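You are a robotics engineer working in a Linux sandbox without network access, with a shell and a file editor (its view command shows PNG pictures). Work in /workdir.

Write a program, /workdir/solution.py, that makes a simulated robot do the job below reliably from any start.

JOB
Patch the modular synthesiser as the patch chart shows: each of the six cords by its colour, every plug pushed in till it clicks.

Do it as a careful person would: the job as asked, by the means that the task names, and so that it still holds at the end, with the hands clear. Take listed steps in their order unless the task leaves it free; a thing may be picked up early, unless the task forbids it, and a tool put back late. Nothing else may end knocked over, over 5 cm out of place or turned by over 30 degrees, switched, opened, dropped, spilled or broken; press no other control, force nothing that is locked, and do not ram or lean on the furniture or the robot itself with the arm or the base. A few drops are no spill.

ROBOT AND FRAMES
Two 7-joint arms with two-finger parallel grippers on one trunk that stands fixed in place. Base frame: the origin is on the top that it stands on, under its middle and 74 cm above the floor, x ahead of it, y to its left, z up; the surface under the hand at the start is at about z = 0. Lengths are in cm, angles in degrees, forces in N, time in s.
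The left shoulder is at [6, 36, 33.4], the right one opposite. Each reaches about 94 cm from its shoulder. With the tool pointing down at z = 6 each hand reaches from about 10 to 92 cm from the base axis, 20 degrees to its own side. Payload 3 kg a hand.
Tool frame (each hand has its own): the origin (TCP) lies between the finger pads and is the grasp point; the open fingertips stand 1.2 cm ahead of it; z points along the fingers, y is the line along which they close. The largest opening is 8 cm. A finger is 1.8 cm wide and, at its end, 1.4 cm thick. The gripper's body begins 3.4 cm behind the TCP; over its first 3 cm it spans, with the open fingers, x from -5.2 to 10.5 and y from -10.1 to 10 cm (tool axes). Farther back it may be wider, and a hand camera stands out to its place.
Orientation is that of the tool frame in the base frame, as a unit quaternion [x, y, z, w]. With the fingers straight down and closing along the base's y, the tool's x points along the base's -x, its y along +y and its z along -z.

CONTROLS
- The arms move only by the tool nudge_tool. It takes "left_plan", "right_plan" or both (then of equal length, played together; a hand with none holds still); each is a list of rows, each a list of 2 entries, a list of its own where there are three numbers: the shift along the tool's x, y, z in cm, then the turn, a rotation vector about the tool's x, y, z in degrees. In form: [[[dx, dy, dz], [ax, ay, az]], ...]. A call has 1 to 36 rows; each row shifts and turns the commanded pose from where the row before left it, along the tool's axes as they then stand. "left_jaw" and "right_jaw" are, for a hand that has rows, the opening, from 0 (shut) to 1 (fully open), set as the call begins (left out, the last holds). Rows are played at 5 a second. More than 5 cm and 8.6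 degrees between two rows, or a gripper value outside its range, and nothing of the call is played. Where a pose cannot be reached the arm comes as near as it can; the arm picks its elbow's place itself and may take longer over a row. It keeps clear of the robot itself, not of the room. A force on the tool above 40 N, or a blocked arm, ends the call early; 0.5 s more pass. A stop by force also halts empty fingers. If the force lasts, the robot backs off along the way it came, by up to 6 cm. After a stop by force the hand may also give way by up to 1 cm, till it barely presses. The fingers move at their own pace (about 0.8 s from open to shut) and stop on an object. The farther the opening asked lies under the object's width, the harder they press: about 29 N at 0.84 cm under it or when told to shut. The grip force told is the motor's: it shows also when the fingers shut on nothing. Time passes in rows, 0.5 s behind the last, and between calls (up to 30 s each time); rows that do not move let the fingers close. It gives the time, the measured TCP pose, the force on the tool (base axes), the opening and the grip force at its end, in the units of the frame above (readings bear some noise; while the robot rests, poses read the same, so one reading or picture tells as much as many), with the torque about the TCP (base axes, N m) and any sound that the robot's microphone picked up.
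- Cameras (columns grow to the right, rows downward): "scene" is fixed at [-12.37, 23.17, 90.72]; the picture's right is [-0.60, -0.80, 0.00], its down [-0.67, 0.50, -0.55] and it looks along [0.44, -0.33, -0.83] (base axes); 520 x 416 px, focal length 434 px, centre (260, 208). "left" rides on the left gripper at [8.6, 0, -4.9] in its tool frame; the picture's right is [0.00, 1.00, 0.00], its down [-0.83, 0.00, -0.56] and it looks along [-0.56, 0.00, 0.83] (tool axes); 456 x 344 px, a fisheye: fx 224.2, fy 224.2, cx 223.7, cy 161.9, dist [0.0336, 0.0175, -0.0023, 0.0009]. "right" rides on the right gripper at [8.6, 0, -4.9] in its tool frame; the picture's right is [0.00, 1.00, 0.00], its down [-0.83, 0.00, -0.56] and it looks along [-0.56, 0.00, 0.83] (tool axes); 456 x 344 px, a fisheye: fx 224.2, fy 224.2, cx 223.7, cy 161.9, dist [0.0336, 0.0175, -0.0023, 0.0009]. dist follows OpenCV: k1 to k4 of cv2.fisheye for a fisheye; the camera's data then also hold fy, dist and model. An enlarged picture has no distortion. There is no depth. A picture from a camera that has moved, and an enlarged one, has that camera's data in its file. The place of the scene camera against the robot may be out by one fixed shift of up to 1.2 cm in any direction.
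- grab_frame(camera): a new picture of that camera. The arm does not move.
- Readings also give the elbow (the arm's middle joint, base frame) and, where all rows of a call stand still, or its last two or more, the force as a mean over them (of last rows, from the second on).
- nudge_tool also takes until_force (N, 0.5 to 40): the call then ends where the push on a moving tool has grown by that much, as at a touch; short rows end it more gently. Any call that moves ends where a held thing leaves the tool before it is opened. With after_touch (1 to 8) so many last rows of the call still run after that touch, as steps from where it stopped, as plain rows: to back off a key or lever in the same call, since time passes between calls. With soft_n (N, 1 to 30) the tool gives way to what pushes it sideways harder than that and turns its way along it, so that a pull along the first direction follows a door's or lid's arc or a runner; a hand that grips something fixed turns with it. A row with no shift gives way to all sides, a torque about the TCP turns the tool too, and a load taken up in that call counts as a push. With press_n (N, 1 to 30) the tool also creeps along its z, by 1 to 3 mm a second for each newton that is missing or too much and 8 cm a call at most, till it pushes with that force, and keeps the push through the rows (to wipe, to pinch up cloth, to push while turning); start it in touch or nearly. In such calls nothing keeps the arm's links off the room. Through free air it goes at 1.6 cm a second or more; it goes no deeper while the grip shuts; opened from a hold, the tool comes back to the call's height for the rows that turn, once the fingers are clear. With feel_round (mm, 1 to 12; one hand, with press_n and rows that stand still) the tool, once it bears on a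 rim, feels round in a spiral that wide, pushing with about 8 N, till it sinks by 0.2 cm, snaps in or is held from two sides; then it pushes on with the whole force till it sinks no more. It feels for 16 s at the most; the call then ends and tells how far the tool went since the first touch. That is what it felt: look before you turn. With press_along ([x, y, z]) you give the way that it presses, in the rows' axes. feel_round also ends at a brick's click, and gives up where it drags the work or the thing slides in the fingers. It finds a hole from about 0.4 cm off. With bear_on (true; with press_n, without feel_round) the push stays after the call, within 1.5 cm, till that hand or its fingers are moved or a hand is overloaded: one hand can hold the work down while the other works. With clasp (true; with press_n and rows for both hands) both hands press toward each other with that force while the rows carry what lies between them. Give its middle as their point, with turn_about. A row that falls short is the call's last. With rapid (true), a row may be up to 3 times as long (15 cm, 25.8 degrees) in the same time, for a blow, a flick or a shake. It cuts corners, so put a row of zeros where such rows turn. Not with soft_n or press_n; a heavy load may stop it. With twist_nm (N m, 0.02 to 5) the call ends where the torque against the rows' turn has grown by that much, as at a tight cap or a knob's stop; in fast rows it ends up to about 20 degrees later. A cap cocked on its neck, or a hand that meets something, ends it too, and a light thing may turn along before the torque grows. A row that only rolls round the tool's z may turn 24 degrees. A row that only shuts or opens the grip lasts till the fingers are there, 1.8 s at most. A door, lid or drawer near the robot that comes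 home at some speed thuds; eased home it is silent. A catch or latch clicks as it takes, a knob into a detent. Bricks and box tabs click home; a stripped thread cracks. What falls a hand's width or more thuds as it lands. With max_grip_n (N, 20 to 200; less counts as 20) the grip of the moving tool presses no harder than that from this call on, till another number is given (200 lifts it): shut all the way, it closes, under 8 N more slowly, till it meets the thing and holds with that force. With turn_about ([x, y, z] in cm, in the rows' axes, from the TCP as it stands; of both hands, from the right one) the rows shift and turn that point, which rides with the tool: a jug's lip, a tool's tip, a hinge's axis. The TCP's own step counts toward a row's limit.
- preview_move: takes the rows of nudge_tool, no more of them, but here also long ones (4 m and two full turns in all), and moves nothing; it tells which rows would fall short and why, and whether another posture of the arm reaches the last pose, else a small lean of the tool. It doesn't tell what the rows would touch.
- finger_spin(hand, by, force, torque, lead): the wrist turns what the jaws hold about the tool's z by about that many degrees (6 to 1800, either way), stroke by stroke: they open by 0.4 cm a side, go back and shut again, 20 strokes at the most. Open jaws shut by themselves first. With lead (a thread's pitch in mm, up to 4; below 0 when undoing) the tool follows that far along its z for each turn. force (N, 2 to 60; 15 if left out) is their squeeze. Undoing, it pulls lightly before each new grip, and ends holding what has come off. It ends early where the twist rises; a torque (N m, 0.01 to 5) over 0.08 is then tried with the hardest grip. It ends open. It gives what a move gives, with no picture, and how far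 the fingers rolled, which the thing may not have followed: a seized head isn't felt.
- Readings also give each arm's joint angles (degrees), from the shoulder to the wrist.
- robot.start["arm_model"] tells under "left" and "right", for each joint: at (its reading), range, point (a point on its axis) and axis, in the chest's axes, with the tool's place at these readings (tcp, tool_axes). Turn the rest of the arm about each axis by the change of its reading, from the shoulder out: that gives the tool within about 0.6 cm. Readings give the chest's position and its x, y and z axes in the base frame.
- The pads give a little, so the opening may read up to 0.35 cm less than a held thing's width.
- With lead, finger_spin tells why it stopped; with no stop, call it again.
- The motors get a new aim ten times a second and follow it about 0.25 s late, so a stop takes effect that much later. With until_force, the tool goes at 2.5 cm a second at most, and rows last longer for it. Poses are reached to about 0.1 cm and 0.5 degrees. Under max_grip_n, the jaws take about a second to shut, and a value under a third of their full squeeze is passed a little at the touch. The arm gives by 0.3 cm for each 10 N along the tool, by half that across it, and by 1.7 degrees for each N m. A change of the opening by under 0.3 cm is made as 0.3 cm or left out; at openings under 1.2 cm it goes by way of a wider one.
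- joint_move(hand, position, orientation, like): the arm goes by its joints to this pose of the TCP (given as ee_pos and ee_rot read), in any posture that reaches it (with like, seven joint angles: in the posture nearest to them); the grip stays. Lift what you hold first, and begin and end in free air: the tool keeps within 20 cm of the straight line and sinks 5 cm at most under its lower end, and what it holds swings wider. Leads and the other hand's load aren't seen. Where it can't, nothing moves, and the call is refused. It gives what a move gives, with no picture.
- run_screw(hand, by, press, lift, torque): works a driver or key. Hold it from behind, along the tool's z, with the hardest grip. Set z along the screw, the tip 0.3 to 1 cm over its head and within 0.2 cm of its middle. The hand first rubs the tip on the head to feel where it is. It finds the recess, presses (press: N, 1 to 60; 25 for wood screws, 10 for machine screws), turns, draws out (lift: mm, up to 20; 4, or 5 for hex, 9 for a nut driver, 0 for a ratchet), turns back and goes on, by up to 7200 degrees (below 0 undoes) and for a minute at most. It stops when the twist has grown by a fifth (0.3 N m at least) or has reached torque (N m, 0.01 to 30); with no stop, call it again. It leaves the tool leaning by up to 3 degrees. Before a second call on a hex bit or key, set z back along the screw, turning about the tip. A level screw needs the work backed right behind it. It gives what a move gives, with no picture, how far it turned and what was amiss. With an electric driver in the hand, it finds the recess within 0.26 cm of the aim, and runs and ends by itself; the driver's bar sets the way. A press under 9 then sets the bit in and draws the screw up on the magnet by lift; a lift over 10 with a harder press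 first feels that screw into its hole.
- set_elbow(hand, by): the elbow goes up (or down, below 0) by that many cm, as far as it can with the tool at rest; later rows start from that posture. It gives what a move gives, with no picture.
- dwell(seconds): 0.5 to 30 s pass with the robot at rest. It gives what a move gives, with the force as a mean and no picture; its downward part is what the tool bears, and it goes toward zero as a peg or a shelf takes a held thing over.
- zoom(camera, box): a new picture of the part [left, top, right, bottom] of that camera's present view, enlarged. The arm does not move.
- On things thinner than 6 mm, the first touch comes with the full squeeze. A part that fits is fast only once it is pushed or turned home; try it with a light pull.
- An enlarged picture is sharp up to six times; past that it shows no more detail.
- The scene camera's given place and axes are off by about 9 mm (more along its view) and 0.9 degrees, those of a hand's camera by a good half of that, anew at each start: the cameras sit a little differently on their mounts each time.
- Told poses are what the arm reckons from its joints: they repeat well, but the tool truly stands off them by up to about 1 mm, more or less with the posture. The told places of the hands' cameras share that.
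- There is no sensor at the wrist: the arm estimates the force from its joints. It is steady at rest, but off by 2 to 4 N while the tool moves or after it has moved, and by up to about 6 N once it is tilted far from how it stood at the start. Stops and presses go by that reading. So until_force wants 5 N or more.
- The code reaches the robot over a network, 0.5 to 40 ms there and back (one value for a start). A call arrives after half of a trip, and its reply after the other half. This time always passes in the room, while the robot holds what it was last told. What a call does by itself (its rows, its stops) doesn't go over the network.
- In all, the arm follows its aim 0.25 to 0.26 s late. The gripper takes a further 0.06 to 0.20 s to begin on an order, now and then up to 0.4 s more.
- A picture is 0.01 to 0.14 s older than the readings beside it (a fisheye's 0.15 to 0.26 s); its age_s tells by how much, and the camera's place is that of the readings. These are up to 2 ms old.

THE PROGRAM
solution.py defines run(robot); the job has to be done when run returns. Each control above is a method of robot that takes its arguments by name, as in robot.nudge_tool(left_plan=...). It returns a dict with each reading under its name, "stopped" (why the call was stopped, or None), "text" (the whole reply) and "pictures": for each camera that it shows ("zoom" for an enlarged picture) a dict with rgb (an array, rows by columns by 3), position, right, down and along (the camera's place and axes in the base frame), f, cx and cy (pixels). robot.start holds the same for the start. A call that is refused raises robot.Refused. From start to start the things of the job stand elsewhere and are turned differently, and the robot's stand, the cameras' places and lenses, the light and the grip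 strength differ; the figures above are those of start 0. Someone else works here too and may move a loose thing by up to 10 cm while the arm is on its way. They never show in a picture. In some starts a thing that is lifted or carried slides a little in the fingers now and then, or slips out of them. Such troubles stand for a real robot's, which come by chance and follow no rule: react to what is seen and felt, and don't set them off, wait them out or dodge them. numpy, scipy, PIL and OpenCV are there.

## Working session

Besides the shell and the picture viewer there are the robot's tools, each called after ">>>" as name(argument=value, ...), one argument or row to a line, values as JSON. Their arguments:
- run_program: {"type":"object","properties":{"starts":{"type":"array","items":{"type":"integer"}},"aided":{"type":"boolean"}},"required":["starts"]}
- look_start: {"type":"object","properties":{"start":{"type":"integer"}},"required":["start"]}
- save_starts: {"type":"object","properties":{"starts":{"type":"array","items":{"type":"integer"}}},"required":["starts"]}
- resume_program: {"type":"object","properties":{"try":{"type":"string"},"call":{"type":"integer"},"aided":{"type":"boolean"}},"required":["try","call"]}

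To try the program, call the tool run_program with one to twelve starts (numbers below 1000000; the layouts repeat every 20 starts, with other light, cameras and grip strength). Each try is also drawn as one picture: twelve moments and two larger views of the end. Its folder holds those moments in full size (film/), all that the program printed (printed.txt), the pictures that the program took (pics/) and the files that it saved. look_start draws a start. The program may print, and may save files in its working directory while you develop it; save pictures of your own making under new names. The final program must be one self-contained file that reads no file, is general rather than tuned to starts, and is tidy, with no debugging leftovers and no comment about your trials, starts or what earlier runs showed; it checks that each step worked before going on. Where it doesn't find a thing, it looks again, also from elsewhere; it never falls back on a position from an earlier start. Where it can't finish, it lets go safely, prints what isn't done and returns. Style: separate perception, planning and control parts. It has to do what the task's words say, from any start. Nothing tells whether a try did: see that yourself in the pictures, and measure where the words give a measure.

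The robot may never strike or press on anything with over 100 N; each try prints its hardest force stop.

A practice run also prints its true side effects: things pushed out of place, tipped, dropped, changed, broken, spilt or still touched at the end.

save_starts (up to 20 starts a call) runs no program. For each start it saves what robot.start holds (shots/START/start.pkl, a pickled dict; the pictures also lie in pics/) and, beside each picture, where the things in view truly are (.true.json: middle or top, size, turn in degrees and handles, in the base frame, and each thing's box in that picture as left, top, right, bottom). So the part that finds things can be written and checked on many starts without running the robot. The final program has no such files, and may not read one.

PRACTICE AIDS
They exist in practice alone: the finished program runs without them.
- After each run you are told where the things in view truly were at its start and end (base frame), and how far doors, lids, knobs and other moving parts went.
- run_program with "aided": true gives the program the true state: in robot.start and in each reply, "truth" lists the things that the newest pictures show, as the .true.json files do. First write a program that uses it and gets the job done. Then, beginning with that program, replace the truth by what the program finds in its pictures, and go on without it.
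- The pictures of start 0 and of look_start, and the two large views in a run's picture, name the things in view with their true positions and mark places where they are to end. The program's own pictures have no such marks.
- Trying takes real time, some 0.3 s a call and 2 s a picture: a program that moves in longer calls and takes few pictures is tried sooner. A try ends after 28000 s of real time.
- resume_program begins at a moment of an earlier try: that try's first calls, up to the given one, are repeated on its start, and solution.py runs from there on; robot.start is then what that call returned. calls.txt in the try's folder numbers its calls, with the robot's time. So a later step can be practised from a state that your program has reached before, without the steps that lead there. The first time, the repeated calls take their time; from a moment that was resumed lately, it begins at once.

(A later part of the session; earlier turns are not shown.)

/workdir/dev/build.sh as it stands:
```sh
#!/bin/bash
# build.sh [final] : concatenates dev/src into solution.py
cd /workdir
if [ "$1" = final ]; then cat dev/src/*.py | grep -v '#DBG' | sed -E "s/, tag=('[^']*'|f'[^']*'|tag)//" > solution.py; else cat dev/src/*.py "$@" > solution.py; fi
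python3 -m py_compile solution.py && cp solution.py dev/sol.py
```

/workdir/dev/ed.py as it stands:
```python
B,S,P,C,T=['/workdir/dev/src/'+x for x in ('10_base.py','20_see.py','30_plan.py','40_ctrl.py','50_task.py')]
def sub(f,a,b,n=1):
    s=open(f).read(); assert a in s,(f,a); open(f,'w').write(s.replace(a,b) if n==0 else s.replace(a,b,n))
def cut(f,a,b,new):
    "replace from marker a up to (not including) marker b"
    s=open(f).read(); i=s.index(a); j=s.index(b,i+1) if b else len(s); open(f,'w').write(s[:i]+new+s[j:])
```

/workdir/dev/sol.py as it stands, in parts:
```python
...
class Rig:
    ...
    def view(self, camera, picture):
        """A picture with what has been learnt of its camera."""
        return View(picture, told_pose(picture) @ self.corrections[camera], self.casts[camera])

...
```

```bash
cd /workdir; sleep 3; sed -n 1,165p solution.py; grep -n "^class Rig" solution.py
```

```text
"""Patch a modular synthesiser as its chart shows.

A plug lies on its side but has to go in from above, so one hand picks it up and passes it to
the other, which takes it lengthwise, measures how it sits in the fingers and pushes it home.
Lengths are in cm, angles in degrees; poses are 4x4 matrices and may come in batches.
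"""
from collections import namedtuple

import cv2
import numpy as np
from scipy import ndimage, optimize
from scipy.sparse.csgraph import dijkstra
from scipy.spatial import cKDTree
from scipy.spatial.transform import Rotation

# ======================================================================================
# Geometry and the shapes of the things in the job
# ======================================================================================


def shift(x=0.0, y=0.0, z=0.0):
    """Pure translations."""
    offset = np.stack(np.broadcast_arrays(x, y, z), -1)
    result = np.tile(np.eye(4), offset.shape[:-1] + (1, 1))
    result[..., :3, 3] = offset
    return result


def at(points):
    """Pure translations to the given points."""
    return shift(*np.moveaxis(np.asarray(points, float), -1, 0))


def spin(vectors):
    """Pure rotations from rotation vectors."""
    vectors = np.asarray(vectors, float)
    result = np.tile(np.eye(4), vectors.shape[:-1] + (1, 1))
    matrices = Rotation.from_rotvec(vectors.reshape(-1, 3), degrees=True).as_matrix()
    result[..., :3, :3] = matrices.reshape(vectors.shape + (3,))
    return result


def turn(axis, angles):
    """Pure rotations about the axis 'x', 'y' or 'z'."""
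    return spin(np.asarray(angles, float)[..., None] * np.eye(3)["xyz".index(axis)])


def tweak(numbers):
    """The pose made of a shift and a rotation vector."""
    return at(numbers[:3]) @ spin(numbers[3:6])


def inverse(pose):
    return np.linalg.inv(pose)


def origin(pose):
    return pose[..., :3, 3]


def carry(pose, points):
    """Points given in a pose's frame, expressed in its parent's."""
    points = np.asarray(points, float)
    moved = points @ np.swapaxes(pose[..., :3, :3], -1, -2)
    return moved + (origin(pose)[..., None, :] if pose.ndim > 2 and points.ndim > 1 else origin(pose))


def length(vectors):
    return np.linalg.norm(vectors, axis=-1)


def unit(vectors):
    return vectors / np.maximum(length(vectors), 1e-9)[..., None]


def rotation_vector(pose):
    return Rotation.from_matrix(pose[..., :3, :3]).as_rotvec(degrees=True)


def angle_between(first, second):
    return np.degrees(np.arccos(np.clip((unit(first) * unit(second)).sum(-1), -1, 1)))


def frame(position, z_axis, x_hint):
    """Poses with the given z axis and their x axis as near to the hint as it can be."""
    position, z_axis, x_hint = np.broadcast_arrays(position, unit(np.asarray(z_axis, float)), x_hint)
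    y_axis = unit(np.cross(z_axis, x_hint))
    result = at(position)
    result[..., :3, :3] = np.stack([np.cross(y_axis, z_axis), y_axis, z_axis], -1)
    return result


def squared(values, scale):
    """A cost that is 0 up to 0 and 1 at `scale`."""
    return (np.maximum(values, 0) / scale) ** 2


def grid(*axes):
    """All combinations of the given values, as one flat array per axis."""
    return [values.ravel() for values in np.meshgrid(*axes, indexing="ij")]


class Mishap(Exception):
    """A step did not do what it should."""


class Impasse(Mishap):
    """No step is found that would help."""


HANDS = ("left", "right")
OTHER = {"left": "right", "right": "left"}
UP = np.array([0.0, 0.0, 1.0])
DOWNWARD = turn("y", 180)

# Panel frame: on the panel's middle, x towards its back, y towards its first module.
PANEL_HEIGHT = 5.0
CASE_HALF = (8.3, 21.9)
MODULE_WIDTH = 6.8
MODULE_COLOURS = ((222, 220, 205), (55, 85, 130), (208, 188, 62), (62, 125, 80), (155, 50, 42), (185, 185, 183))
# The chroma of the modules' faces from close by.
MODULE_TINTS = ((0.05, 0.15), (-0.15, -0.24), (0.14, 0.97), (-0.28, 0.22), (0.65, 0.61), (0.06, 0.16))
MODULE_MIDDLES = MODULE_WIDTH * (2.5 - np.arange(6))
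KNOB_ROW, UPPER_ROW, LOWER_ROW = 2.8, -1.2, -5.0
JACK_PLACES = {
    "KEYS PITCH": (0, 1, UPPER_ROW), "KEYS GATE": (0, -1, LOWER_ROW),
    "OSCILLATOR PITCH": (1, 1, UPPER_ROW), "OSCILLATOR SQUARE": (1, -1, UPPER_ROW),
    "OSCILLATOR TRIANGLE": (1, 0, LOWER_ROW),
    "ENVELOPE GATE": (2, 1, UPPER_ROW), "ENVELOPE INVERSE": (2, -1, UPPER_ROW), "ENVELOPE OUT": (2, 0, LOWER_ROW),
    "WOBBLE SINE": (3, -1, UPPER_ROW), "WOBBLE RAMP": (3, 1, LOWER_ROW),
    "FILTER SWEEP": (4, 1, UPPER_ROW), "FILTER OUT": (4, -1, UPPER_ROW), "FILTER INPUT": (4, 0, LOWER_ROW),
    "AMPLIFIER INPUT": (5, 1, UPPER_ROW), "AMPLIFIER OUT": (5, -1, UPPER_ROW), "AMPLIFIER LEVEL": (5, 0, LOWER_ROW),
}
JACKS = {name: np.array([row, MODULE_MIDDLES[module] + side * MODULE_WIDTH / 4, 0.0])
         for name, (module, side, row) in JACK_PLACES.items()}
JACK_POINTS = np.array(list(JACKS.values()))
HOLE_RADIUS = 0.25

# Chart frame: in the middle of its lower edge, x up the sheet, y to its left, z out of it.
CHART_HALF_WIDTH, CHART_HEIGHT, CHART_SLOPE = 21.3, 30.6, 60.0
CHART_HEADER, CHART_ROWS = 25.8, {UPPER_ROW: 21.85, LOWER_ROW: 17.65}
LEGEND_SIDE, LEGEND_TOP, LEGEND_STEP = 16.75, 11.75, 1.97
CORD_COLOURS = {"red": (205, 45, 35), "yellow": (238, 190, 45), "blue": (45, 90, 165),
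                "green": (55, 145, 70), "orange": (235, 115, 35), "purple": (115, 55, 150)}

# Plug frame: in the middle of the barrel's front face, z towards the pin's tip.
PIN_LENGTH, PIN_RADIUS = 1.4, 0.175
BARREL_LENGTH, BARREL_RADIUS = 2.7, 0.6
SLEEVE_LENGTH, SLEEVE_RADII = 1.1, (0.36, 0.26)
CORD_LENGTH, CORD_RADIUS = 33.0, 0.175
LYING = frame(np.zeros(3), (1, 0, 0), UP)

# Gloss washes a paint out and shade deepens it, so each covers a stretch of chroma; so do wood and all that is grey.
CORD_PAINTS = {"red": ((0.47, 0.41), (0.97, 0.8)), "yellow": ((0.14, 0.8), (0.21, 1.4)),
               "blue": ((-0.075, -0.16), (-0.35, -0.58)), "green": ((-0.16, 0.25), (-0.5, 0.26)),
               "orange": ((0.38, 0.64), (0.58, 1.3)), "purple": ((0.24, -0.01), (0.33, -0.35))}
BACKGROUND = ((0.01, 0.04), (0.25, 0.7))
OVEREXPOSED = 245


# ======================================================================================
# Perception
# ======================================================================================


1335:class Rig:
```

```bash
cd /workdir; sed -n 205,262p solution.py; sed -n 1328,1470p solution.py; sed -n '/def report/,/^$/p;/^def run/,$p' solution.py
```

```text
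def plane(pose, xs, ys):
    """A raster of points in the xy plane of a pose."""
    x, y = np.meshgrid(xs, ys, indexing="ij")
    return carry(pose, np.stack([x, y, np.zeros_like(x)], -1))


def chroma(rgb):
    """Two colour coordinates that don't change with brightness; a colour cast only shifts them."""
    red, green, blue = np.moveaxis(np.log(np.asarray(rgb, np.float32) + 12), -1, 0)
    return np.stack([(red - green) / 2 ** 0.5, (red + green - 2 * blue) / 6 ** 0.5], -1)


def likeness(views, points, colours):
    """For each row of points, the best correlation of a view's colours there with the given ones."""
    wanted = chroma(colours) - chroma(colours).mean(0)
    scores = []
    for view, image in views:
        seen = view.sample(image, points)
        known = np.isfinite(seen)
        seen = np.nan_to_num(seen)
        seen = (seen - seen.sum(-2, keepdims=True) / np.maximum(known.sum(-2, keepdims=True), 1)) * known
        spread = np.sqrt(((seen ** 2).sum((-1, -2)) + 0.01 * len(wanted)) * (wanted ** 2).sum())
        scores.append((seen * wanted).sum((-1, -2)) / spread)
    return np.max(scores, 0)


def find_pattern(views, points, colours, stand, xs, ys):
    """Where a flat colour pattern stands on the table, and how well it fits; `stand` lifts and tilts it."""
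    images = [(view, chroma(cv2.GaussianBlur(view.rgb, (0, 0), 0.8))) for view in views]
    places = np.stack(grid(xs, ys, np.arange(-32, 33, 4.0)), 1)
    for size in (1.0, 0.4, 0.15, 0):
        poses = shift(places[:, 0], places[:, 1]) @ turn("z", places[:, 2]) @ stand
        scores = np.concatenate([likeness(images, carry(part, points), colours)
                                 for part in np.array_split(poses, len(poses) // 4000 + 1)])
        places = places[scores.argmax()] + size * np.stack(grid(*[np.linspace(-1.5, 1.5, 7)] * 3), 1) * [1, 1, 2]
    return poses[scores.argmax()], scores.max()


def find_panel(views):
    """The panel's rough pose from the colours of its modules."""
    module, side, x = grid(np.arange(6), (-2.6, 2.6), (-6.9, -3.0, 3.0, 6.9))
    points = np.stack([x, MODULE_MIDDLES[module] + side, 0 * x], 1)
    colours = np.array(MODULE_COLOURS)[module]
    rim_x, rim_module = grid((-11.5, 11.5), np.arange(1, 5))
    rim = np.stack([rim_x, MODULE_MIDDLES[rim_module], np.full(len(rim_x), -PANEL_HEIGHT)], 1)
    pose, score = find_pattern(views, np.r_[points, rim], np.r_[colours, [(200, 170, 120)] * len(rim)],
                               shift(z=PANEL_HEIGHT), np.arange(15, 55, 1.5), np.arange(-45, 45, 1.5))
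    return pose if score > 0.75 else None


def chart_patches():
    """Points on the chart's module headers, its legend and the bare paper, with their colours."""
    points, colours = [], []
    for middle, colour in zip(MODULE_MIDDLES[1:5], MODULE_COLOURS[1:5]):
        points += [(CHART_HEADER + up, middle + side, 0) for side in (-2.9, 0, 2.9) for up in (-0.6, 0.6)]
        colours += [colour] * 6
    for row, colour in enumerate(CORD_COLOURS.values()):
        points += [(LEGEND_TOP - row * LEGEND_STEP + up, LEGEND_SIDE + side, 0) for side in (-2.8, 2.8) for up in (-0.4, 0.4)]
# ======================================================================================
# Control
# ======================================================================================

STILL = [[0, 0, 0], [0, 0, 0]]


class Rig:
    """The robot's arms, grippers and cameras, with its newest readings."""

    def __init__(self, robot):
        self.robot, self.state = robot, robot.start
        self.lenses, self.mounts = {}, {}
        for hand in HANDS:
            self.lenses[hand] = robot.start["pictures"].get(hand) or robot.grab_frame(camera=hand)["pictures"][hand]
            self.mounts[hand] = inverse(self.pose(hand)) @ told_pose(self.lenses[hand])
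        self.corrections = {hand: np.eye(4) for hand in HANDS}
        self.casts = {hand: np.zeros(2) for hand in HANDS}
        self.aims = {hand: self.pose(hand) for hand in HANDS}
        self.settled, self.clicks, self.pops = False, 0, 0

    def pose(self, hand):
        pose = at(self.state[f"{hand}_ee_pos"])
        pose[:3, :3] = Rotation.from_quat(self.state[f"{hand}_ee_rot"]).as_matrix()
        return pose

    def joints(self, hand):
        return np.array(self.state[f"{hand}_joint angles"])

    def postures(self):
        return {hand: self.joints(hand) for hand in HANDS}

    def width(self, hand):
        return self.state[f"{hand}_width"]

    def force(self, hand):
        return np.array(self.state[f"{hand}_force"])

    def mount(self, hand):
        return self.mounts[hand] @ self.corrections[hand]

    def call(self, control, **arguments):
        self.state = getattr(self.robot, control)(**arguments)
        self.settled = control == "dwell"
        sounds = self.state["text"].partition("heard:")[2].partition("\n")[0]
        self.clicks += "snap" in sounds or "click" in sounds
        self.pops += sounds.count("pop")
        return self.state

    def play(self, hand, rows, opening=None, **options):
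        """Plays rows; returns why they stopped early, if they did."""
        if opening is not None:
            options[f"{hand}_jaw"] = float(np.clip(opening / 8, 0, 1))
        for first in range(0, len(rows), 36):
            if self.call("nudge_tool", **{f"{hand}_plan": rows[first:first + 36]}, **options)["stopped"]:
                break
        return self.state["stopped"]

    def go(self, hand, *targets, step=3.0, loaded=False, **options):
        """Leads the tool through targets on straight lines; returns why it stopped early, if it did.

        A `loaded` arm gives, so then the way starts from where the tool was last sent, not from where it stands.
        """
        rows, here = [], self.aims[hand] if loaded else self.pose(hand)
        for target in targets:
            change = inverse(here) @ target
            way, twist = origin(change), rotation_vector(change)
            count = int(max(1, np.ceil(length(way) / step), np.ceil(length(twist) / 7.5)))
            rows += [[carry(spin(-twist * k / count), way / count).tolist(), (twist / count).tolist()] for k in range(count)]
            here = target
        stopped = self.play(hand, rows, **options)
        self.aims[hand] = self.pose(hand) if stopped else here
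        return stopped

    def move(self, hand, *targets, **options):
        """A straight move through free air that has to arrive."""
        for _ in range(2):
            stopped = self.go(hand, *targets, **options)
            miss = inverse(self.pose(hand)) @ targets[-1]
            if not stopped and length(origin(miss)) < 0.4 and length(rotation_vector(miss)) < 2.5:
                return
            if stopped or length(origin(miss)) > 2.5:
                break
            targets, options["loaded"] = targets[-1:], False
        raise Mishap(f"the {hand} hand fell short ({stopped or 'out of reach'})")

    def swing(self, hand, pose, joints):
        """A move by the joints to a pose, in about the given posture; False if the robot refuses it."""
        quaternion = Rotation.from_matrix(pose[:3, :3]).as_quat()
        try:
            self.call("joint_move", hand=hand, position=origin(pose).tolist(), orientation=quaternion.tolist(),
                      like=joints.tolist())
        except self.robot.Refused:
            return False
        if self.state["stopped"] or length(origin(self.pose(hand)) - origin(pose)) > 1.5:
            raise Mishap(f"the {hand} arm was stopped ({self.state['stopped']})")
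        return True

    def grip(self, hand, opening):
        """Sets the jaws and returns the opening they come to."""
        self.play(hand, [STILL] * 3, opening)
        return self.width(hand)

    def press(self, hand, force, feel=None):
        """Pushes straight down, either feeling round by so many mm or giving way sideways."""
        manner = dict(feel_round=feel) if feel else dict(soft_n=2)
        self.play(hand, [STILL] * 7, press_n=force, press_along=(-self.pose(hand)[2, :3]).tolist(), **manner)

    def settle(self):
        if not self.settled:
            self.call("dwell", seconds=0.5)

    def view(self, camera, picture):
        """A picture with what has been learnt of its camera."""
        return View(picture, told_pose(picture) @ self.corrections[camera], self.casts[camera])

    def look(self, camera, target=None, radius=None):
        """A view by a hand's camera, enlarged round a target if one is given."""
        self.settle()
        if target is None:
            reply = self.robot.grab_frame(camera=camera)
            picture = reply["pictures"][camera]
        else:
            lens = View(self.lenses[camera]).placed(self.pose(camera) @ self.mount(camera))
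            size = np.array(lens.rgb.shape[1::-1])
            half = np.clip(lens.focal[0] * np.arctan2(radius, length(target - lens.eye)), 30, size[1] / 2)
            middle = np.clip(lens.project(target), half, size - half)
            reply = self.robot.zoom(camera=camera, box=[int(round(v)) for v in np.r_[middle - half, middle + half]])
            picture = reply["pictures"]["zoom"]
        view = self.view(camera, picture)
        return view


def in_tool(view, tool):
    """A view with its camera given in a tool's frame."""
    return view.placed(inverse(tool) @ view.pose)


class Job:
    """Leads the robot through the job and keeps what is known of it."""

    def __init__(self, robot):
        self.rig, self.motion = Rig(robot), Motion(robot.start)
    def report(self, what, mishap):
        print(f"{what}: {mishap}.")

def run(robot):
    job = Job(robot)
    for _ in range(3):
        try:
            job.survey()
            break
        except job.troubles as mishap:
            job.report("Surveying the table", mishap)
    for steps in (9, 12, 12) if job.patch else ():
        for colour in job.order():
            job.connect(colour, steps)
        job.inspect()
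        if not job.undone():
            break
    job.withdraw()
    print("Not patched: " + ", ".join(job.undone()) if job.undone() else "All six cords are patched.")
```

```bash
cd /workdir/tmp/m; (KEEL=0.1 SC=2 timeout 300 python3 ../../dev/t2.py 0 8 7 2>&1 | grep -v Warn | cut -c1-250 | tail -4)
```

```text
8 -16.0 (rc0:3) r1/0/3 r1/0/3 | (rb0:2) r1/0/3 r1/0/4 | (rc0:4) r0/0/4 r2/0/5 | (rc0:2) r0/0/3 r1/0/3 | (lb0:3) r1/0/3 r2/0/5 [tpko] (lb0:1) r1/0/3 | r2/0/5 r2/0/4 | [] sim 1422 cpu 36
  return _methods._mean(a, axis=axis, dtype=dtype,
  ret = um.true_divide(
7 -6.0 (lc0:9) l1/2/4 r1/0/2 [tpko] (lb0:2) r1/0/4 | (lb0:8) r3/0/7 r2/0/4 | (rb2:1) r1/1/5 r1/0/3 [tpko] (lb0:1) r2/0/3 | r2/1/4 PROUD r1/0/3 | (rb0:2) r2/0/4 r1/0/3 | r2/0/6 l2/0/4 | [] sim 1479 cpu 33
```

```bash
cd /workdir; tail -22 dev/src/40_ctrl.py | cut -c1-200; cd tmp/m; KEEL=0.1 SC=2 timeout 100 python3 -W error::RuntimeWarning ../../dev/t2.py 0 8 2>&1 | tail -12 | cut -c1-200; grep -l Warning /workdir/runs/0[34]*_start*/printed.txt | head
```

```text
        else:
            lens = View(self.lenses[camera]).placed(self.pose(camera) @ self.mount(camera))
            size = np.array(lens.rgb.shape[1::-1])
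            half = np.clip(lens.focal[0] * np.arctan2(radius, length(target - lens.eye)), 30, size[1] / 2)
            middle = np.clip(lens.project(target), half, size - half)
            reply = self.robot.zoom(camera=camera, box=[int(round(v)) for v in np.r_[middle - half, middle + half]])
            picture = reply["pictures"]["zoom"]
        view = self.view(camera, picture)
        self.shots += 1  #DBG
        name = f'v{self.shots:03d}_{tag}_{camera}'  #DBG
        log('   shot', name)  #DBG
        pickle.dump(dict(picture=dict(picture), pose=view.pose, tools={h: self.pose(h) for h in HANDS}, joints={h: self.joints(h) for h in HANDS}, widths={h: self.width(h) for h in HANDS}, truth=reply
        self.truth = reply.get('truth')  #DBG
        return view
def true_thing(rig, colour, near):  #DBG
    T = (rig.truth['things'] if isinstance(rig.truth, dict) else rig.truth) or []  #DBG
    return min((x for x in T if x['name'] == colour + ' patch plug'), key=lambda x: length(np.array(x['centre']) - near), default=None)  #DBG
def true_plug(rig, colour, plug):  #DBG
    c = carry(plug, (0, 0, -1.2)); t = true_thing(rig, colour, c)  #DBG
    return '' if t is None else f"ERR {-carry(inverse(plug @ shift(z=-1.2)), t['centre'])} tilt {round(float(np.degrees(np.arccos(abs(plug[2, 2]))) - t['tilt']), 1)}"  #DBG
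def true_grip(rig, colour, hand, grip):  #DBG
    return true_plug(rig, colour, rig.pose(hand) @ grip)  #DBG
8 -16.0 (rc0:3) r1/0/3 r1/0/3 | (rb0:2) r1/0/3 r1/0/4 | (rc0:4) r0/0/4 r2/0/5 | (rc0:2) r0/0/3 r1/0/3 | (lb0:3) r1/0/3 r2/0/5 [tpko] (lb0:1) r1/0/3 | r2/0/5 r2/0/4 | [] sim 1422 cpu 34
```

```bash
cd /workdir/dev; python3 - <<'E'
from ed import *
sub(C,"        view = self.view(camera, picture)\n","        view = self.view(camera, picture)  #DBG\n")
sub(C,"#DBG\n        return view\n","#DBG\n        return self.view(camera, picture)\n")
E
./build.sh final; cd ../tmp/m; KEEL=0.1 SC=2 timeout 200 python3 -W error::RuntimeWarning ../../dev/t2.py 0 7 2>&1 | tail -22 | cut -c1-200
```

```text
  File "/workdir/dev/sol.py", line 1625, in calibrate
    rig.casts[hand] = colour_cast(views, found[1])
                      ~~~~~~~~~~~^^^^^^^^^^^^^^^^^
  File "/workdir/dev/sol.py", line 414, in colour_cast
    return np.median((chroma(rgb) - np.array(MODULE_TINTS)[module])[rgb.max(2) < OVEREXPOSED], 0)
           ~~~~~~~~~^^^^^^^^^^^^^^^^^^^^^^^^^^^^^^^^^^^^^^^^^^^^^^^^^^^^^^^^^^^^^^^^^^^^^^^^^^^^^
    return _ureduce(a, func=_median, keepdims=keepdims, axis=axis, out=out,
                    overwrite_input=overwrite_input)
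    r = func(a, **kwargs)
    rout = mean(part[indexer], axis=axis, out=out)
    return _methods._mean(a, axis=axis, dtype=dtype,
           ~~~~~~~~~~~~~~^^^^^^^^^^^^^^^^^^^^^^^^^^^
                          out=out, **kwargs)
                          ^^^^^^^^^^^^^^^^^^
    warnings.warn("Mean of empty slice.", RuntimeWarning, stacklevel=2)
    ~~~~~~~~~~~~~^^^^^^^^^^^^^^^^^^^^^^^^^^^^^^^^^^^^^^^^^^^^^^^^^^^^^^
RuntimeWarning: Mean of empty slice.
```

```bash
cd /workdir; cp solution.py dev/final_041.py; cp -r dev/src dev/src_041; grep -c DBG solution.py; awk 'length>132' solution.py | wc -l
```

```text
0
0
```

>>> run_program(
  starts=[240,241,242,243,244,245,246,247,248,249,250,251],
  aided=false,
)

```text
start 240: the program ran to its end; ended at 1633 s after 896 calls; force stops 0; side effects: none; picture: runs/041_start240/film.png
truly, at the start (base frame, cm): red patch cord middle [12.3, 18.1, 0.2]; red patch plug middle [13.5, 7.2, 0.6], turned -163.0 degrees; red patch plug middle [17.3, 8.4, 0.6], turned -163.0 degrees; yellow patch cord middle [28.3, 24.0, 0.2]; yellow patch plug middle [26.6, 13.2, 0.6], turned 1.0 degrees; yellow patch plug middle [30.6, 13.2, 0.6], turned 1.0 degrees; blue patch cord middle [42.5, 25.3, 0.2]; blue patch plug middle [42.3, 14.3, 0.6], turned -171.0 degrees; blue patch plug middle [46.2, 14.9, 0.6], turned 9.0 degrees; green patch cord middle [14.7, -54.8, 0.2]; green patch plug middle [18.1, -44.4, 0.6], turned 172.0 degrees; orange patch cord middle [26.2, -58.0, 0.2]; orange patch plug middle [23.8, -47.2, 0.6], turned 2.0 degrees; orange patch plug middle [27.8, -47.1, 0.6], turned 2.0 degrees; purple patch cord middle [36.6, -54.1, 0.2]; purple patch plug middle [39.9, -43.6, 0.6], turned -28.0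 degrees
truly, at the end (base frame, cm): red patch cord middle [38.4, -1.6, 8.7]; red patch plug middle [32.3, -5.1, 6.2], turned 145.0 degrees; red patch plug middle [32.3, 1.7, 6.2], turned -141.0 degrees; yellow patch cord middle [34.4, -7.7, 10.9]; yellow patch plug middle [28.5, -1.7, 6.2], turned -152.0 degrees; yellow patch plug middle [32.3, -11.9, 6.2], turned -2.0 degrees; blue patch cord middle [33.6, -15.8, 9.6]; blue patch plug middle [28.5, -27.2, 6.2], turned 171.0 degrees; blue patch plug middle [28.5, -6.8, 6.2], turned -139.0 degrees; green patch cord middle [38.0, -26.1, 8.0]; green patch plug middle [32.3, -25.5, 6.2], turned 8.0 degrees; green patch plug middle [32.3, -22.1, 6.2], turned -71.0 degrees; orange patch cord middle [38.0, -33.5, 8.1]; orange patch plug middle [32.3, -32.3, 6.2], turned -19.0 degrees; orange patch plug middle [32.3, -28.9, 6.2], turned -44.0 degrees; purple patch cord middle [32.7, -23.9, 10.4]
All six cords are patched.

start 241: the program ran to its end; ended at 2194 s after 1094 calls; force stops 0; side effects: none; picture: runs/041_start241/film.png
truly, at the start (base frame, cm): red patch cord middle [13.0, 7.8, 0.2]; red patch plug middle [14.6, -3.1, 0.6], turned -161.0 degrees; red patch plug middle [18.4, -1.8, 0.6], turned -161.0 degrees; yellow patch cord middle [30.2, 20.1, 0.2]; yellow patch plug middle [25.4, 10.2, 0.6], turned -16.0 degrees; yellow patch plug middle [29.2, 9.1, 0.6], turned -16.0 degrees; blue patch cord middle [37.8, 16.8, 0.2]; blue patch plug middle [39.1, 5.9, 0.6], turned -162.0 degrees; blue patch plug middle [42.9, 7.1, 0.6], turned 17.0 degrees; orange patch cord middle [28.8, -52.3, 0.2]; orange patch plug middle [22.9, -43.0, 0.6], turned 22.0 degrees; orange patch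 plug middle [26.6, -41.5, 0.6], turned 22.0 degrees; purple patch cord middle [39.1, -56.3, 0.2]; purple patch plug middle [33.3, -47.0, 0.6], turned 21.0 degrees; purple patch plug middle [37.0, -45.5, 0.6], turned 21.0 degrees; patch chart middle [58.6, -29.7, 13.3], turned -86.0 degrees
truly, at the end (base frame, cm): red patch cord middle [33.0, -2.5, 7.5]; red patch plug middle [27.3, 1.7, 6.2], turned 33.0 degrees; red patch plug middle [27.3, -5.1, 6.2], turned -51.0 degrees; yellow patch cord middle [30.6, -3.5, 9.5]; yellow patch plug middle [23.5, -1.7, 6.2], turned -143.0 degrees; yellow patch plug middle [27.3, -11.9, 6.2], turned -48.0 degrees; blue patch cord middle [27.6, -15.5, 9.9]; blue patch plug middle [23.5, -27.2, 6.2], turned 177.0 degrees; blue patch plug middle [23.5, -6.8, 6.2], turned -131.0 degrees; green patch cord middle [29.1, -21.8, 8.7]; green patch plug middle [27.3, -25.5, 6.2], turned -106.0 degrees; green patch plug middle [27.3, -22.1, 6.2], turned -154.0 degrees; orange patch cord middle [30.3, -26.5, 9.5]; orange patch plug middle [27.3, -32.3, 6.2], turned -103.0 degrees; orange patch plug middle [27.3, -28.9, 6.2], turned -136.0 degrees; purple patch cord middle [28.0, -23.9, 11.4]
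truly, parts that move: modular synthesiser cutoff knob turns from 0 (shut) to 270 (open) degrees: 135 at the start, 135 to 135 on the way, 135 at the end; modular synthesiser glide knob turns from 0 (shut) to 270 (open) degrees: 135 at the start, 135 to 135 on the way, 135 at the end; modular synthesiser tune knob turns from 0 (shut) to 270 (open) degrees: 135 at the start, 135 to 135 on the way, 135 at the end; modular synthesiser decay knob turns from 0 (shut) to 270 (open) degrees: 135 at the start, 135 to 135 on the way, 135 at the end; modular synthesiser gain knob turns from 0 (shut) to 270 (open) degrees: 135 at the start, 135 to 135 on the way, 135 at the end; modular synthesiser rate knob turns from 0 (shut) to 270 (open) degrees: 135 at the start, 135 to 135 on the way, 135 at the end
The green cord: its loose end does not come to lie well.
The green cord: its loose end does not come to lie well.
All six cords are patched.

start 242: the program ran to its end; ended at 1728 s after 943 calls; force stops 0; side effects: none; picture: runs/041_start242/film.png
truly, at the start (base frame, cm): red patch cord middle [27.3, 44.2, 0.2]; red patch plug middle [20.5, 35.6, 0.6], turned 154.0 degrees; red patch plug middle [24.0, 33.7, 0.6], turned 154.0 degrees; yellow patch cord middle [32.0, 55.2, 0.3]; yellow patch plug middle [28.6, 44.7, 0.6], turned -43.0 degrees; yellow patch plug middle [32.5, 44.2, 0.6], turned -8.0 degrees; blue patch cord middle [49.5, 42.6, 0.2]; blue patch plug middle [47.3, 31.8, 0.6], turned 179.0 degrees; blue patch plug middle [51.3, 31.8, 0.6], turned -2.0 degrees; green patch cord middle [9.5, -18.6, 0.2]; green patch plug middle [14.2, -8.6, 0.6], turned -36.0 degrees; green patch plug middle [17.5, -11.0, 0.6], turned 144.0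 degrees; orange patch cord middle [27.8, -24.3, 0.2]; orange patch plug middle [29.8, -13.5, 0.6], turned -22.0 degrees; orange patch plug middle [33.6, -15.0, 0.6], turned -21.0 degrees; purple patch cord middle [49.5, -20.9, 0.2]
truly, at the end (base frame, cm): red patch cord middle [37.0, 30.6, 9.7]; red patch plug middle [32.3, 24.9, 6.2], turned 103.0 degrees; red patch plug middle [32.3, 31.7, 6.2], turned -119.0 degrees; yellow patch cord middle [34.8, 26.1, 10.3]; yellow patch plug middle [28.5, 28.3, 6.2], turned 28.0 degrees; yellow patch plug middle [32.3, 18.1, 6.2], turned -30.0 degrees; blue patch cord middle [29.1, 15.6, 8.2]; blue patch plug middle [28.5, 23.2, 6.2], turned 41.0 degrees; blue patch plug middle [28.5, 2.8, 6.2], turned -24.0 degrees; green patch cord middle [37.3, 2.6, 8.1]; green patch plug middle [32.3, 7.9, 6.2], turned -15.0 degrees; green patch plug middle [32.3, 4.5, 6.2], turned 36.0 degrees; orange patch cord middle [35.5, -2.7, 8.9]; orange patch plug middle [32.3, 1.1, 6.2], turned -96.0 degrees; orange patch plug middle [32.3, -2.3, 6.2], turned -148.0 degrees; purple patch cord middle [33.1, 6.6, 9.6]
All six cords are patched.

start 243: the program ran to its end; ended at 1680 s after 901 calls; force stops 0; side effects: none; picture: runs/041_start243/film.png
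truly, at the start (base frame, cm): red patch cord middle [8.7, 9.7, 0.2]; red patch plug middle [11.5, -0.9, 0.6], turned -154.0 degrees; red patch plug middle [15.1, 0.8, 0.6], turned -155.0 degrees; yellow patch cord middle [22.1, 20.2, 0.2]; yellow patch plug middle [23.0, 9.2, 0.6], turned 15.0 degrees; yellow patch plug middle [26.9, 10.3, 0.6], turned 15.0 degrees; blue patch cord middle [37.9, 23.0, 0.2]; blue patch plug middle [40.7, 12.3, 0.6], turned -155.0 degrees; blue patch plug middle [44.3, 14.0, 0.6], turned 25.0 degrees; green patch cord middle [19.5, -54.7, 0.2]; green patch plug middle [19.4, -43.7, 0.6], turned -10.0 degrees; green patch plug middle [23.4, -44.4, 0.6], turned 170.0 degrees; orange patch cord middle [26.7, -52.8, 0.2]; orange patch plug middle [27.2, -41.8, 0.6], turned -13.0 degrees; orange patch plug middle [31.1, -42.7, 0.6], turned -13.0 degrees; purple patch cord middle [43.8, -59.0, 0.2]
truly, at the end (base frame, cm): red patch cord middle [37.9, -2.4, 8.1]; red patch plug middle [32.3, -5.1, 6.2], turned 135.0 degrees; red patch plug middle [32.3, 1.7, 6.2], turned 66.0 degrees; yellow patch cord middle [35.7, -3.2, 9.3]; yellow patch plug middle [28.5, -1.7, 6.2], turned -145.0 degrees; yellow patch plug middle [32.3, -11.9, 6.2], turned -69.0 degrees; blue patch cord middle [33.4, -16.6, 11.8]; blue patch plug middle [28.5, -6.8, 6.2], turned -155.0 degrees; blue patch plug middle [28.5, -27.2, 6.2], turned -15.0 degrees; green patch cord middle [37.2, -26.9, 8.1]; green patch plug middle [32.3, -22.1, 6.2], turned 120.0 degrees; green patch plug middle [32.3, -25.5, 6.2], turned -164.0 degrees; orange patch cord middle [38.4, -33.0, 9.4]; orange patch plug middle [32.3, -32.3, 6.2], turned 35.0 degrees; orange patch plug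 middle [32.3, -28.9, 6.2], turned 62.0 degrees; purple patch cord middle [32.5, -23.8, 11.0]
All six cords are patched.

start 244: the program ran to its end; ended at 1701 s after 910 calls; force stops 0; side effects: none; picture: runs/041_start244/film.png
truly, at the start (base frame, cm): red patch cord middle [12.9, 17.5, 0.2]; red patch plug middle [13.5, 6.5, 0.6], turned -166.0 degrees; red patch plug middle [17.4, 7.5, 0.6], turned -166.0 degrees; yellow patch cord middle [33.9, 25.7, 0.2]; yellow patch plug middle [28.6, 16.1, 0.6], turned -19.0 degrees; yellow patch plug middle [32.4, 14.8, 0.6], turned -19.0 degrees; blue patch cord middle [43.5, 19.9, 0.2]; blue patch plug middle [45.6, 9.1, 0.6], turned -158.0 degrees; blue patch plug middle [49.4, 10.6, 0.6], turned 22.0 degrees; green patch cord middle [19.4, -58.3, 0.3]; green patch plug middle [21.0, -46.8, 0.6], turned -105.0 degrees; orange patch cord middle [21.9, -53.8, 0.2]; orange patch plug middle [25.5, -43.4, 0.6], turned 151.0 degrees; orange patch plug middle [29.0, -45.3, 0.6], turned -27.0 degrees; purple patch cord middle [40.9, -55.3, 0.2]; purple patch plug middle [36.0, -45.5, 0.6], turned 16.0 degrees
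truly, at the end (base frame, cm): red patch cord middle [38.5, -1.3, 7.6]; red patch plug middle [32.3, 1.7, 6.2], turned 148.0 degrees; red patch plug middle [32.3, -5.1, 6.2], turned -139.0 degrees; yellow patch cord middle [36.1, -5.2, 8.2]; yellow patch plug middle [32.3, -11.9, 6.2], turned 179.0 degrees; yellow patch plug middle [28.5, -1.7, 6.2], turned -158.0 degrees; blue patch cord middle [33.4, -16.8, 9.0]; blue patch plug middle [28.5, -27.2, 6.2], turned 162.0 degrees; blue patch plug middle [28.5, -6.8, 6.2], turned -149.0 degrees; green patch cord middle [34.3, -29.1, 6.8]; green patch plug middle [32.3, -25.5, 6.2], turned 128.0 degrees; green patch plug middle [32.3, -22.1, 6.2], turned -172.0 degrees; orange patch cord middle [33.9, -36.5, 9.2]; orange patch plug middle [32.3, -28.9, 6.2], turned 8.0 degrees; orange patch plug middle [32.3, -32.3, 6.2], turned -64.0 degrees; purple patch cord middle [32.6, -23.5, 10.0]
All six cords are patched.

start 245: the program ran to its end; ended at 1894 s after 996 calls; force stops 0; side effects: none; picture: runs/041_start245/film.png
truly, at the start (base frame, cm): red patch cord middle [19.0, 19.0, 0.2]; red patch plug middle [18.2, 8.0, 0.6], turned -173.0 degrees; red patch plug middle [22.1, 8.5, 0.6], turned -174.0 degrees; yellow patch cord middle [26.5, 20.6, 0.2]; yellow patch plug middle [26.0, 9.6, 0.6], turned 8.0 degrees; yellow patch plug middle [29.9, 10.1, 0.6], turned 7.0 degrees; blue patch cord middle [46.2, 23.8, 0.2]; blue patch plug middle [46.6, 12.8, 0.6], turned -167.0 degrees; blue patch plug middle [50.5, 13.7, 0.6], turned 12.0 degrees; green patch cord middle [21.2, -52.5, 0.2]; green patch plug middle [16.0, -42.8, 0.6], turned -140.0 degrees; orange patch cord middle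 [26.8, -54.9, 0.4]; orange patch plug middle [29.7, -44.3, 0.6], turned 157.0 degrees; orange patch plug middle [33.3, -46.0, 0.6], turned 155.0 degrees; purple patch cord middle [39.9, -59.6, 0.2]; purple patch plug middle [37.5, -48.8, 0.6], turned 2.0 degrees
truly, at the end (base frame, cm): red patch cord middle [37.6, 1.2, 7.6]; red patch plug middle [32.3, 1.7, 6.2], turned -150.0 degrees; red patch plug middle [32.3, -5.1, 6.2], turned -80.0 degrees; yellow patch cord middle [36.0, -3.8, 8.4]; yellow patch plug middle [28.5, -1.7, 6.2], turned -165.0 degrees; yellow patch plug middle [32.3, -11.9, 6.2], turned -74.0 degrees; blue patch cord middle [34.0, -16.1, 9.6]; blue patch plug middle [28.5, -6.8, 6.3], turned -124.0 degrees; blue patch plug middle [28.5, -27.2, 6.2], turned -131.0 degrees; green patch cord middle [31.7, -28.9, 7.5]; green patch plug middle [32.3, -22.1, 6.2], turned 0.0 degrees; green patch plug middle [32.3, -25.5, 6.2], turned -41.0 degrees; orange patch cord middle [34.9, -36.6, 10.1]; orange patch plug middle [32.3, -28.9, 6.2], turned -2.0 degrees; orange patch plug middle [32.3, -32.3, 6.2], turned -96.0 degrees; purple patch cord middle [32.6, -23.9, 10.6]
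The green cord: the plug sits badly in the fingers.
The green cord: the plug sits badly in the fingers.
All six cords are patched.

start 246: the program ran to its end; ended at 1989 s after 1013 calls; force stops 0; side effects: none; picture: runs/041_start246/film.png
truly, at the start (base frame, cm): red patch cord middle [23.0, 30.1, 0.2]; red patch plug middle [22.2, 19.1, 0.6], turned -173.0 degrees; red patch plug middle [26.1, 19.6, 0.6], turned -174.0 degrees; yellow patch cord middle [34.2, 30.5, 0.2]; yellow patch plug middle [30.5, 20.4, 0.6], turned -15.0 degrees; yellow patch plug middle [34.2, 19.3, 0.6], turned 172.0 degrees; blue patch cord middle [38.8, 33.1, 0.4]; blue patch plug middle [43.1, 22.8, 0.6], turned 28.0 degrees; blue patch plug middle [46.0, 25.0, 0.6], turned 32.0 degrees; green patch cord middle [22.5, -36.0, 0.2]; green patch plug middle [19.8, -25.3, 0.6], turned 3.0 degrees; green patch plug middle [23.9, -25.1, 0.6], turned -176.0 degrees; orange patch cord middle [31.1, -45.6, 0.2]; orange patch plug middle [28.0, -35.1, 0.6], turned 6.0 degrees; orange patch plug middle [32.0, -34.6, 0.6], turned 6.0 degrees; purple patch cord middle [44.3, -49.3, 0.2]
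truly, at the end (base frame, cm): red patch cord middle [38.4, 7.2, 8.1]; red patch plug middle [32.3, 11.7, 6.2], turned 97.0 degrees; red patch plug middle [32.3, 4.9, 6.2], turned 154.0 degrees; yellow patch cord middle [36.2, 6.5, 9.6]; yellow patch plug middle [28.5, 8.3, 6.2], turned -152.0 degrees; yellow patch plug middle [32.3, -1.9, 6.2], turned -97.0 degrees; blue patch cord middle [34.0, -6.2, 10.4]; blue patch plug middle [28.5, 3.2, 6.2], turned -129.0 degrees; blue patch plug middle [28.5, -17.2, 6.2], turned -134.0 degrees; green patch cord middle [37.6, -15.4, 8.3]; green patch plug middle [32.3, -12.1, 6.2], turned -85.0 degrees; green patch plug middle [32.3, -15.5, 6.2], turned 84.0 degrees; orange patch cord middle [36.9, -18.7, 9.4]; orange patch plug middle [32.3, -22.3, 6.2], turned -70.0 degrees; orange patch plug middle [32.3, -18.9, 6.2], turned 164.0 degrees; purple patch cord middle [33.4, -13.5, 11.2]
The green cord: its loose end does not come to lie well.
All six cords are patched.

start 247: the program ran to its end; ended at 1904 s after 989 calls; force stops 0; side effects: none; picture: runs/041_start247/film.png
truly, at the start (base frame, cm): red patch cord middle [22.8, 29.8, 0.2]; red patch plug middle [16.7, 20.6, 0.6], turned 157.0 degrees; red patch plug middle [20.3, 19.0, 0.6], turned 157.0 degrees; yellow patch cord middle [37.1, 33.1, 0.2]; yellow patch plug middle [30.3, 24.5, 0.6], turned -28.0 degrees; yellow patch plug middle [33.8, 22.6, 0.6], turned -29.0 degrees; blue patch cord middle [49.4, 26.8, 0.2]; blue patch plug middle [45.0, 16.8, 0.6], turned 167.0 degrees; blue patch plug middle [48.9, 15.8, 0.6], turned -14.0 degrees; green patch cord middle [27.0, -41.0, 0.4]; green patch plug middle [20.0,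 -32.5, 0.6], turned -151.0 degrees; green patch plug middle [23.5, -30.6, 0.6], turned -154.0 degrees; orange patch cord middle [29.5, -45.5, 0.6]; orange patch plug middle [30.1, -34.1, 0.6], turned -19.0 degrees; orange patch plug middle [33.9, -35.9, 0.6], turned -14.0 degrees; purple patch cord middle [35.4, -44.1, 0.2]
truly, at the end (base frame, cm): red patch cord middle [37.3, 9.6, 7.6]; red patch plug middle [32.3, 11.7, 6.2], turned 56.0 degrees; red patch plug middle [32.3, 4.9, 6.2], turned 9.0 degrees; yellow patch cord middle [36.2, 4.2, 8.1]; yellow patch plug middle [32.3, -1.9, 6.2], turned -177.0 degrees; yellow patch plug middle [28.5, 8.3, 6.2], turned -151.0 degrees; blue patch cord middle [33.3, -6.8, 9.2]; blue patch plug middle [28.5, -17.2, 6.2], turned 163.0 degrees; blue patch plug middle [28.5, 3.2, 6.2], turned -137.0 degrees; green patch cord middle [31.8, -18.3, 7.1]; green patch plug middle [32.3, -15.5, 6.2], turned 71.0 degrees; green patch plug middle [32.3, -12.1, 6.2], turned 168.0 degrees; orange patch cord middle [36.5, -25.1, 9.1]; orange patch plug middle [32.3, -22.3, 6.2], turned -46.0 degrees; orange patch plug middle [32.3, -18.9, 6.2], turned -156.0 degrees; purple patch cord middle [32.6, -13.3, 9.3]
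All six cords are patched.

start 248: the program ran to its end; ended at 2027 s after 1034 calls; force stops 0; side effects: none; picture: runs/041_start248/film.png
truly, at the start (base frame, cm): red patch cord middle [10.6, 16.3, 0.2]; red patch plug middle [9.9, 5.3, 0.6], turned -172.0 degrees; red patch plug middle [13.9, 5.8, 0.6], turned -173.0 degrees; yellow patch cord middle [21.8, 14.4, 0.2]; yellow patch plug middle [20.3, 3.5, 0.6], turned 3.0 degrees; yellow patch plug middle [24.3, 3.7, 0.6], turned 2.0 degrees; blue patch cord middle [41.3, 23.5, 0.2]; blue patch plug middle [39.1, 12.7, 0.6], turned 179.0 degrees; blue patch plug middle [43.1, 12.6, 0.6], turned -1.0 degrees; green patch cord middle [21.3, -53.2, 0.4]; green patch plug middle [16.0, -43.4, 0.6], turned 16.0 degrees; green patch plug middle [19.9, -42.4, 0.6], turned 17.0 degrees; orange patch cord middle [24.9, -53.5, 0.3]; orange patch plug middle [25.9, -42.4, 0.6], turned 164.0 degrees; orange patch plug middle [29.7, -43.6, 0.6], turned 165.0 degrees; purple patch cord middle [52.5, -46.3, 0.2]
truly, at the end (base frame, cm): red patch cord middle [36.5, 0.2, 10.2]; red patch plug middle [32.3, -5.1, 6.2], turned 40.0 degrees; red patch plug middle [32.3, 1.7, 6.2], turned 14.0 degrees; yellow patch cord middle [29.7, -11.5, 8.5]; yellow patch plug middle [32.3, -11.9, 6.2], turned 101.0 degrees; yellow patch plug middle [28.5, -1.7, 6.2], turned -138.0 degrees; blue patch cord middle [33.1, -15.6, 11.6]; blue patch plug middle [28.5, -6.8, 6.2], turned -128.0 degrees; blue patch plug middle [28.5, -27.2, 6.2], turned -13.0 degrees; green patch cord middle [29.3, -23.0, 8.0]; green patch plug middle [32.3, -22.1, 6.2], turned 25.0 degrees; green patch plug middle [32.3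, -25.5, 6.2], turned 137.0 degrees; orange patch cord middle [37.8, -33.3, 8.7]; orange patch plug middle [32.3, -28.9, 6.2], turned 34.0 degrees; orange patch plug middle [32.3, -32.3, 6.2], turned 135.0 degrees; purple patch cord middle [30.6, -23.4, 9.6]
The red cord: the fingers closed on something else.
All six cords are patched.

start 249: the program ran to its end; ended at 1656 s after 892 calls; force stops 0; side effects: none; picture: runs/041_start249/film.png
truly, at the start (base frame, cm): red patch cord middle [23.0, 19.9, 0.2]; red patch plug middle [17.7, 10.2, 0.6], turned 162.0 degrees; red patch plug middle [21.5, 9.0, 0.6], turned 162.0 degrees; yellow patch cord middle [30.7, 20.1, 0.2]; yellow patch plug middle [28.0, 9.4, 0.6], turned -4.0 degrees; yellow patch plug middle [32.0, 9.1, 0.6], turned -5.0 degrees; blue patch cord middle [49.5, 16.2, 0.2]; blue patch plug middle [42.6, 7.6, 0.6], turned 152.0 degrees; blue patch plug middle [46.1, 5.7, 0.6], turned -29.0 degrees; green patch cord middle [20.0, -54.4, 0.2]; green patch plug middle [12.3, -46.5, 0.6], turned 34.0 degrees; green patch plug middle [15.6, -44.3, 0.6], turned -146.0 degrees; orange patch cord middle [23.4, -46.2, 0.2]; orange patch plug middle [17.8, -36.7, 0.6], turned 20.0 degrees; orange patch plug middle [21.5, -35.3, 0.6], turned 20.0 degrees; purple patch cord middle [51.3, -52.1, 0.2]
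truly, at the end (base frame, cm): red patch cord middle [38.2, -1.7, 7.7]; red patch plug middle [32.3, -5.1, 6.2], turned 164.0 degrees; red patch plug middle [32.3, 1.7, 6.2], turned -173.0 degrees; yellow patch cord middle [36.2, -3.9, 8.8]; yellow patch plug middle [28.5, -1.7, 6.2], turned -159.0 degrees; yellow patch plug middle [32.3, -11.9, 6.2], turned -74.0 degrees; blue patch cord middle [33.3, -16.5, 11.9]; blue patch plug middle [28.5, -27.2, 6.2], turned -140.0 degrees; blue patch plug middle [28.5, -6.8, 6.2], turned -155.0 degrees; green patch cord middle [35.2, -27.6, 7.4]; green patch plug middle [32.3, -25.5, 6.2], turned 152.0 degrees; green patch plug middle [32.3, -22.1, 6.2], turned 153.0 degrees; orange patch cord middle [37.6, -33.9, 10.3]; orange patch plug middle [32.3, -28.9, 6.2], turned 2.0 degrees; orange patch plug middle [32.3, -32.3, 6.2], turned -43.0 degrees; purple patch cord middle [32.3, -23.8, 11.1]
All six cords are patched.

start 250: the program ran to its end; ended at 1762 s after 952 calls; force stops 0; side effects: none; picture: runs/041_start250/film.png
truly, at the start (base frame, cm): red patch cord middle [5.4, 16.9, 0.2]; red patch plug middle [8.2, 6.3, 0.6], turned -154.0 degrees; red patch plug middle [11.8, 8.0, 0.6], turned -155.0 degrees; yellow patch cord middle [33.4, 22.0, 0.2]; yellow patch plug middle [30.8, 11.3, 0.6], turned -4.0 degrees; yellow patch plug middle [34.8, 11.0, 0.6], turned -4.0 degrees; blue patch cord middle [47.1, 17.1, 0.2]; blue patch plug middle [46.4, 6.1, 0.6], turned -173.0 degrees; blue patch plug middle [50.4, 6.6, 0.6], turned 7.0 degrees; green patch cord middle [20.0, -51.8, 0.2]; green patch plug middle [22.0, -41.0, 0.6], turned -21.0 degrees; green patch plug middle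 [25.8, -42.4, 0.6], turned 159.0 degrees; orange patch cord middle [32.2, -55.4, 0.2]; orange patch plug middle [30.0, -44.6, 0.6], turned 0.0 degrees; orange patch plug middle [34.0, -44.5, 0.6], turned 1.0 degrees; purple patch cord middle [41.5, -52.9, 0.2]
truly, at the end (base frame, cm): red patch cord middle [38.0, -0.8, 10.1]; red patch plug middle [32.3, 1.7, 6.2], turned 171.0 degrees; red patch plug middle [32.3, -5.1, 6.2], turned -156.0 degrees; yellow patch cord middle [35.6, -4.1, 10.3]; yellow patch plug middle [32.3, -11.9, 6.2], turned 162.0 degrees; yellow patch plug middle [28.5, -1.7, 6.2], turned -178.0 degrees; blue patch cord middle [30.6, -16.4, 9.0]; blue patch plug middle [28.5, -27.2, 6.2], turned -180.0 degrees; blue patch plug middle [28.5, -6.8, 6.2], turned -157.0 degrees; green patch cord middle [34.9, -28.9, 7.5]; green patch plug middle [32.3, -22.1, 6.2], turned 26.0 degrees; green patch plug middle [32.3, -25.5, 6.2], turned -58.0 degrees; orange patch cord middle [38.0, -30.9, 7.5]; orange patch plug middle [32.3, -28.9, 6.2], turned 1.0 degrees; orange patch plug middle [32.3, -32.3, 6.2], turned -50.0 degrees; purple patch cord middle [32.7, -23.7, 10.6]
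All six cords are patched.

start 251: the program ran to its end; ended at 1838 s after 970 calls; force stops 0; side effects: none; picture: runs/041_start251/film.png
truly, at the start (base frame, cm): red patch cord middle [26.2, 20.9, 0.2]; red patch plug middle [20.4, 11.5, 0.6], turned -45.0 degrees; red patch plug middle [24.1, 10.0, 0.6], turned -22.0 degrees; yellow patch cord middle [29.5, 28.6, 0.4]; yellow patch plug middle [29.1, 17.6, 0.6], turned -96.0 degrees; yellow patch plug middle [33.0, 18.3, 0.6], turned -171.0 degrees; blue patch cord middle [35.1, 29.2, 0.8]; blue patch plug middle [40.2, 19.2, 0.6], turned 24.0 degrees; blue patch plug middle [42.6, 22.7, 0.6], turned 51.0 degrees; green patch cord middle [18.9, -39.6, 0.3]; green patch plug middle [16.6, -28.9, 0.6], turned -179.0 degrees; green patch plug middle [20.6, -28.8, 0.6], turned -179.0 degrees; orange patch cord middle [19.1, -49.6, 0.2]; orange patch plug middle [19.7, -38.6, 0.6], turned -14.0 degrees; orange patch plug middle [23.6, -39.5, 0.6], turned -14.0 degrees; purple patch cord middle [44.7, -49.4, 0.2]
truly, at the end (base frame, cm): red patch cord middle [38.1, 4.8, 7.7]; red patch plug middle [32.3, 6.7, 6.2], turned 179.0 degrees; red patch plug middle [32.3, -0.1, 6.2], turned -19.0 degrees; yellow patch cord middle [35.8, -0.8, 8.0]; yellow patch plug middle [32.3, -6.9, 6.2], turned -138.0 degrees; yellow patch plug middle [28.5, 3.3, 6.2], turned -157.0 degrees; blue patch cord middle [31.2, -11.1, 9.5]; blue patch plug middle [28.5, -22.2, 6.2], turned -12.0 degrees; blue patch plug middle [28.5, -1.8, 6.2], turned -3.0 degrees; green patch cord middle [34.3, -16.3, 9.2]; green patch plug middle [32.3, -20.5, 6.2], turned 147.0 degrees; green patch plug middle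 [32.3, -17.1, 6.2], turned 99.0 degrees; orange patch cord middle [36.0, -25.9, 7.1]; orange patch plug middle [32.3, -23.9, 6.2], turned 172.0 degrees; orange patch plug middle [32.3, -27.3, 6.2], turned -85.0 degrees; purple patch cord middle [32.4, -18.8, 11.1]
The yellow cord: the fingers closed on something else.
All six cords are patched.
```

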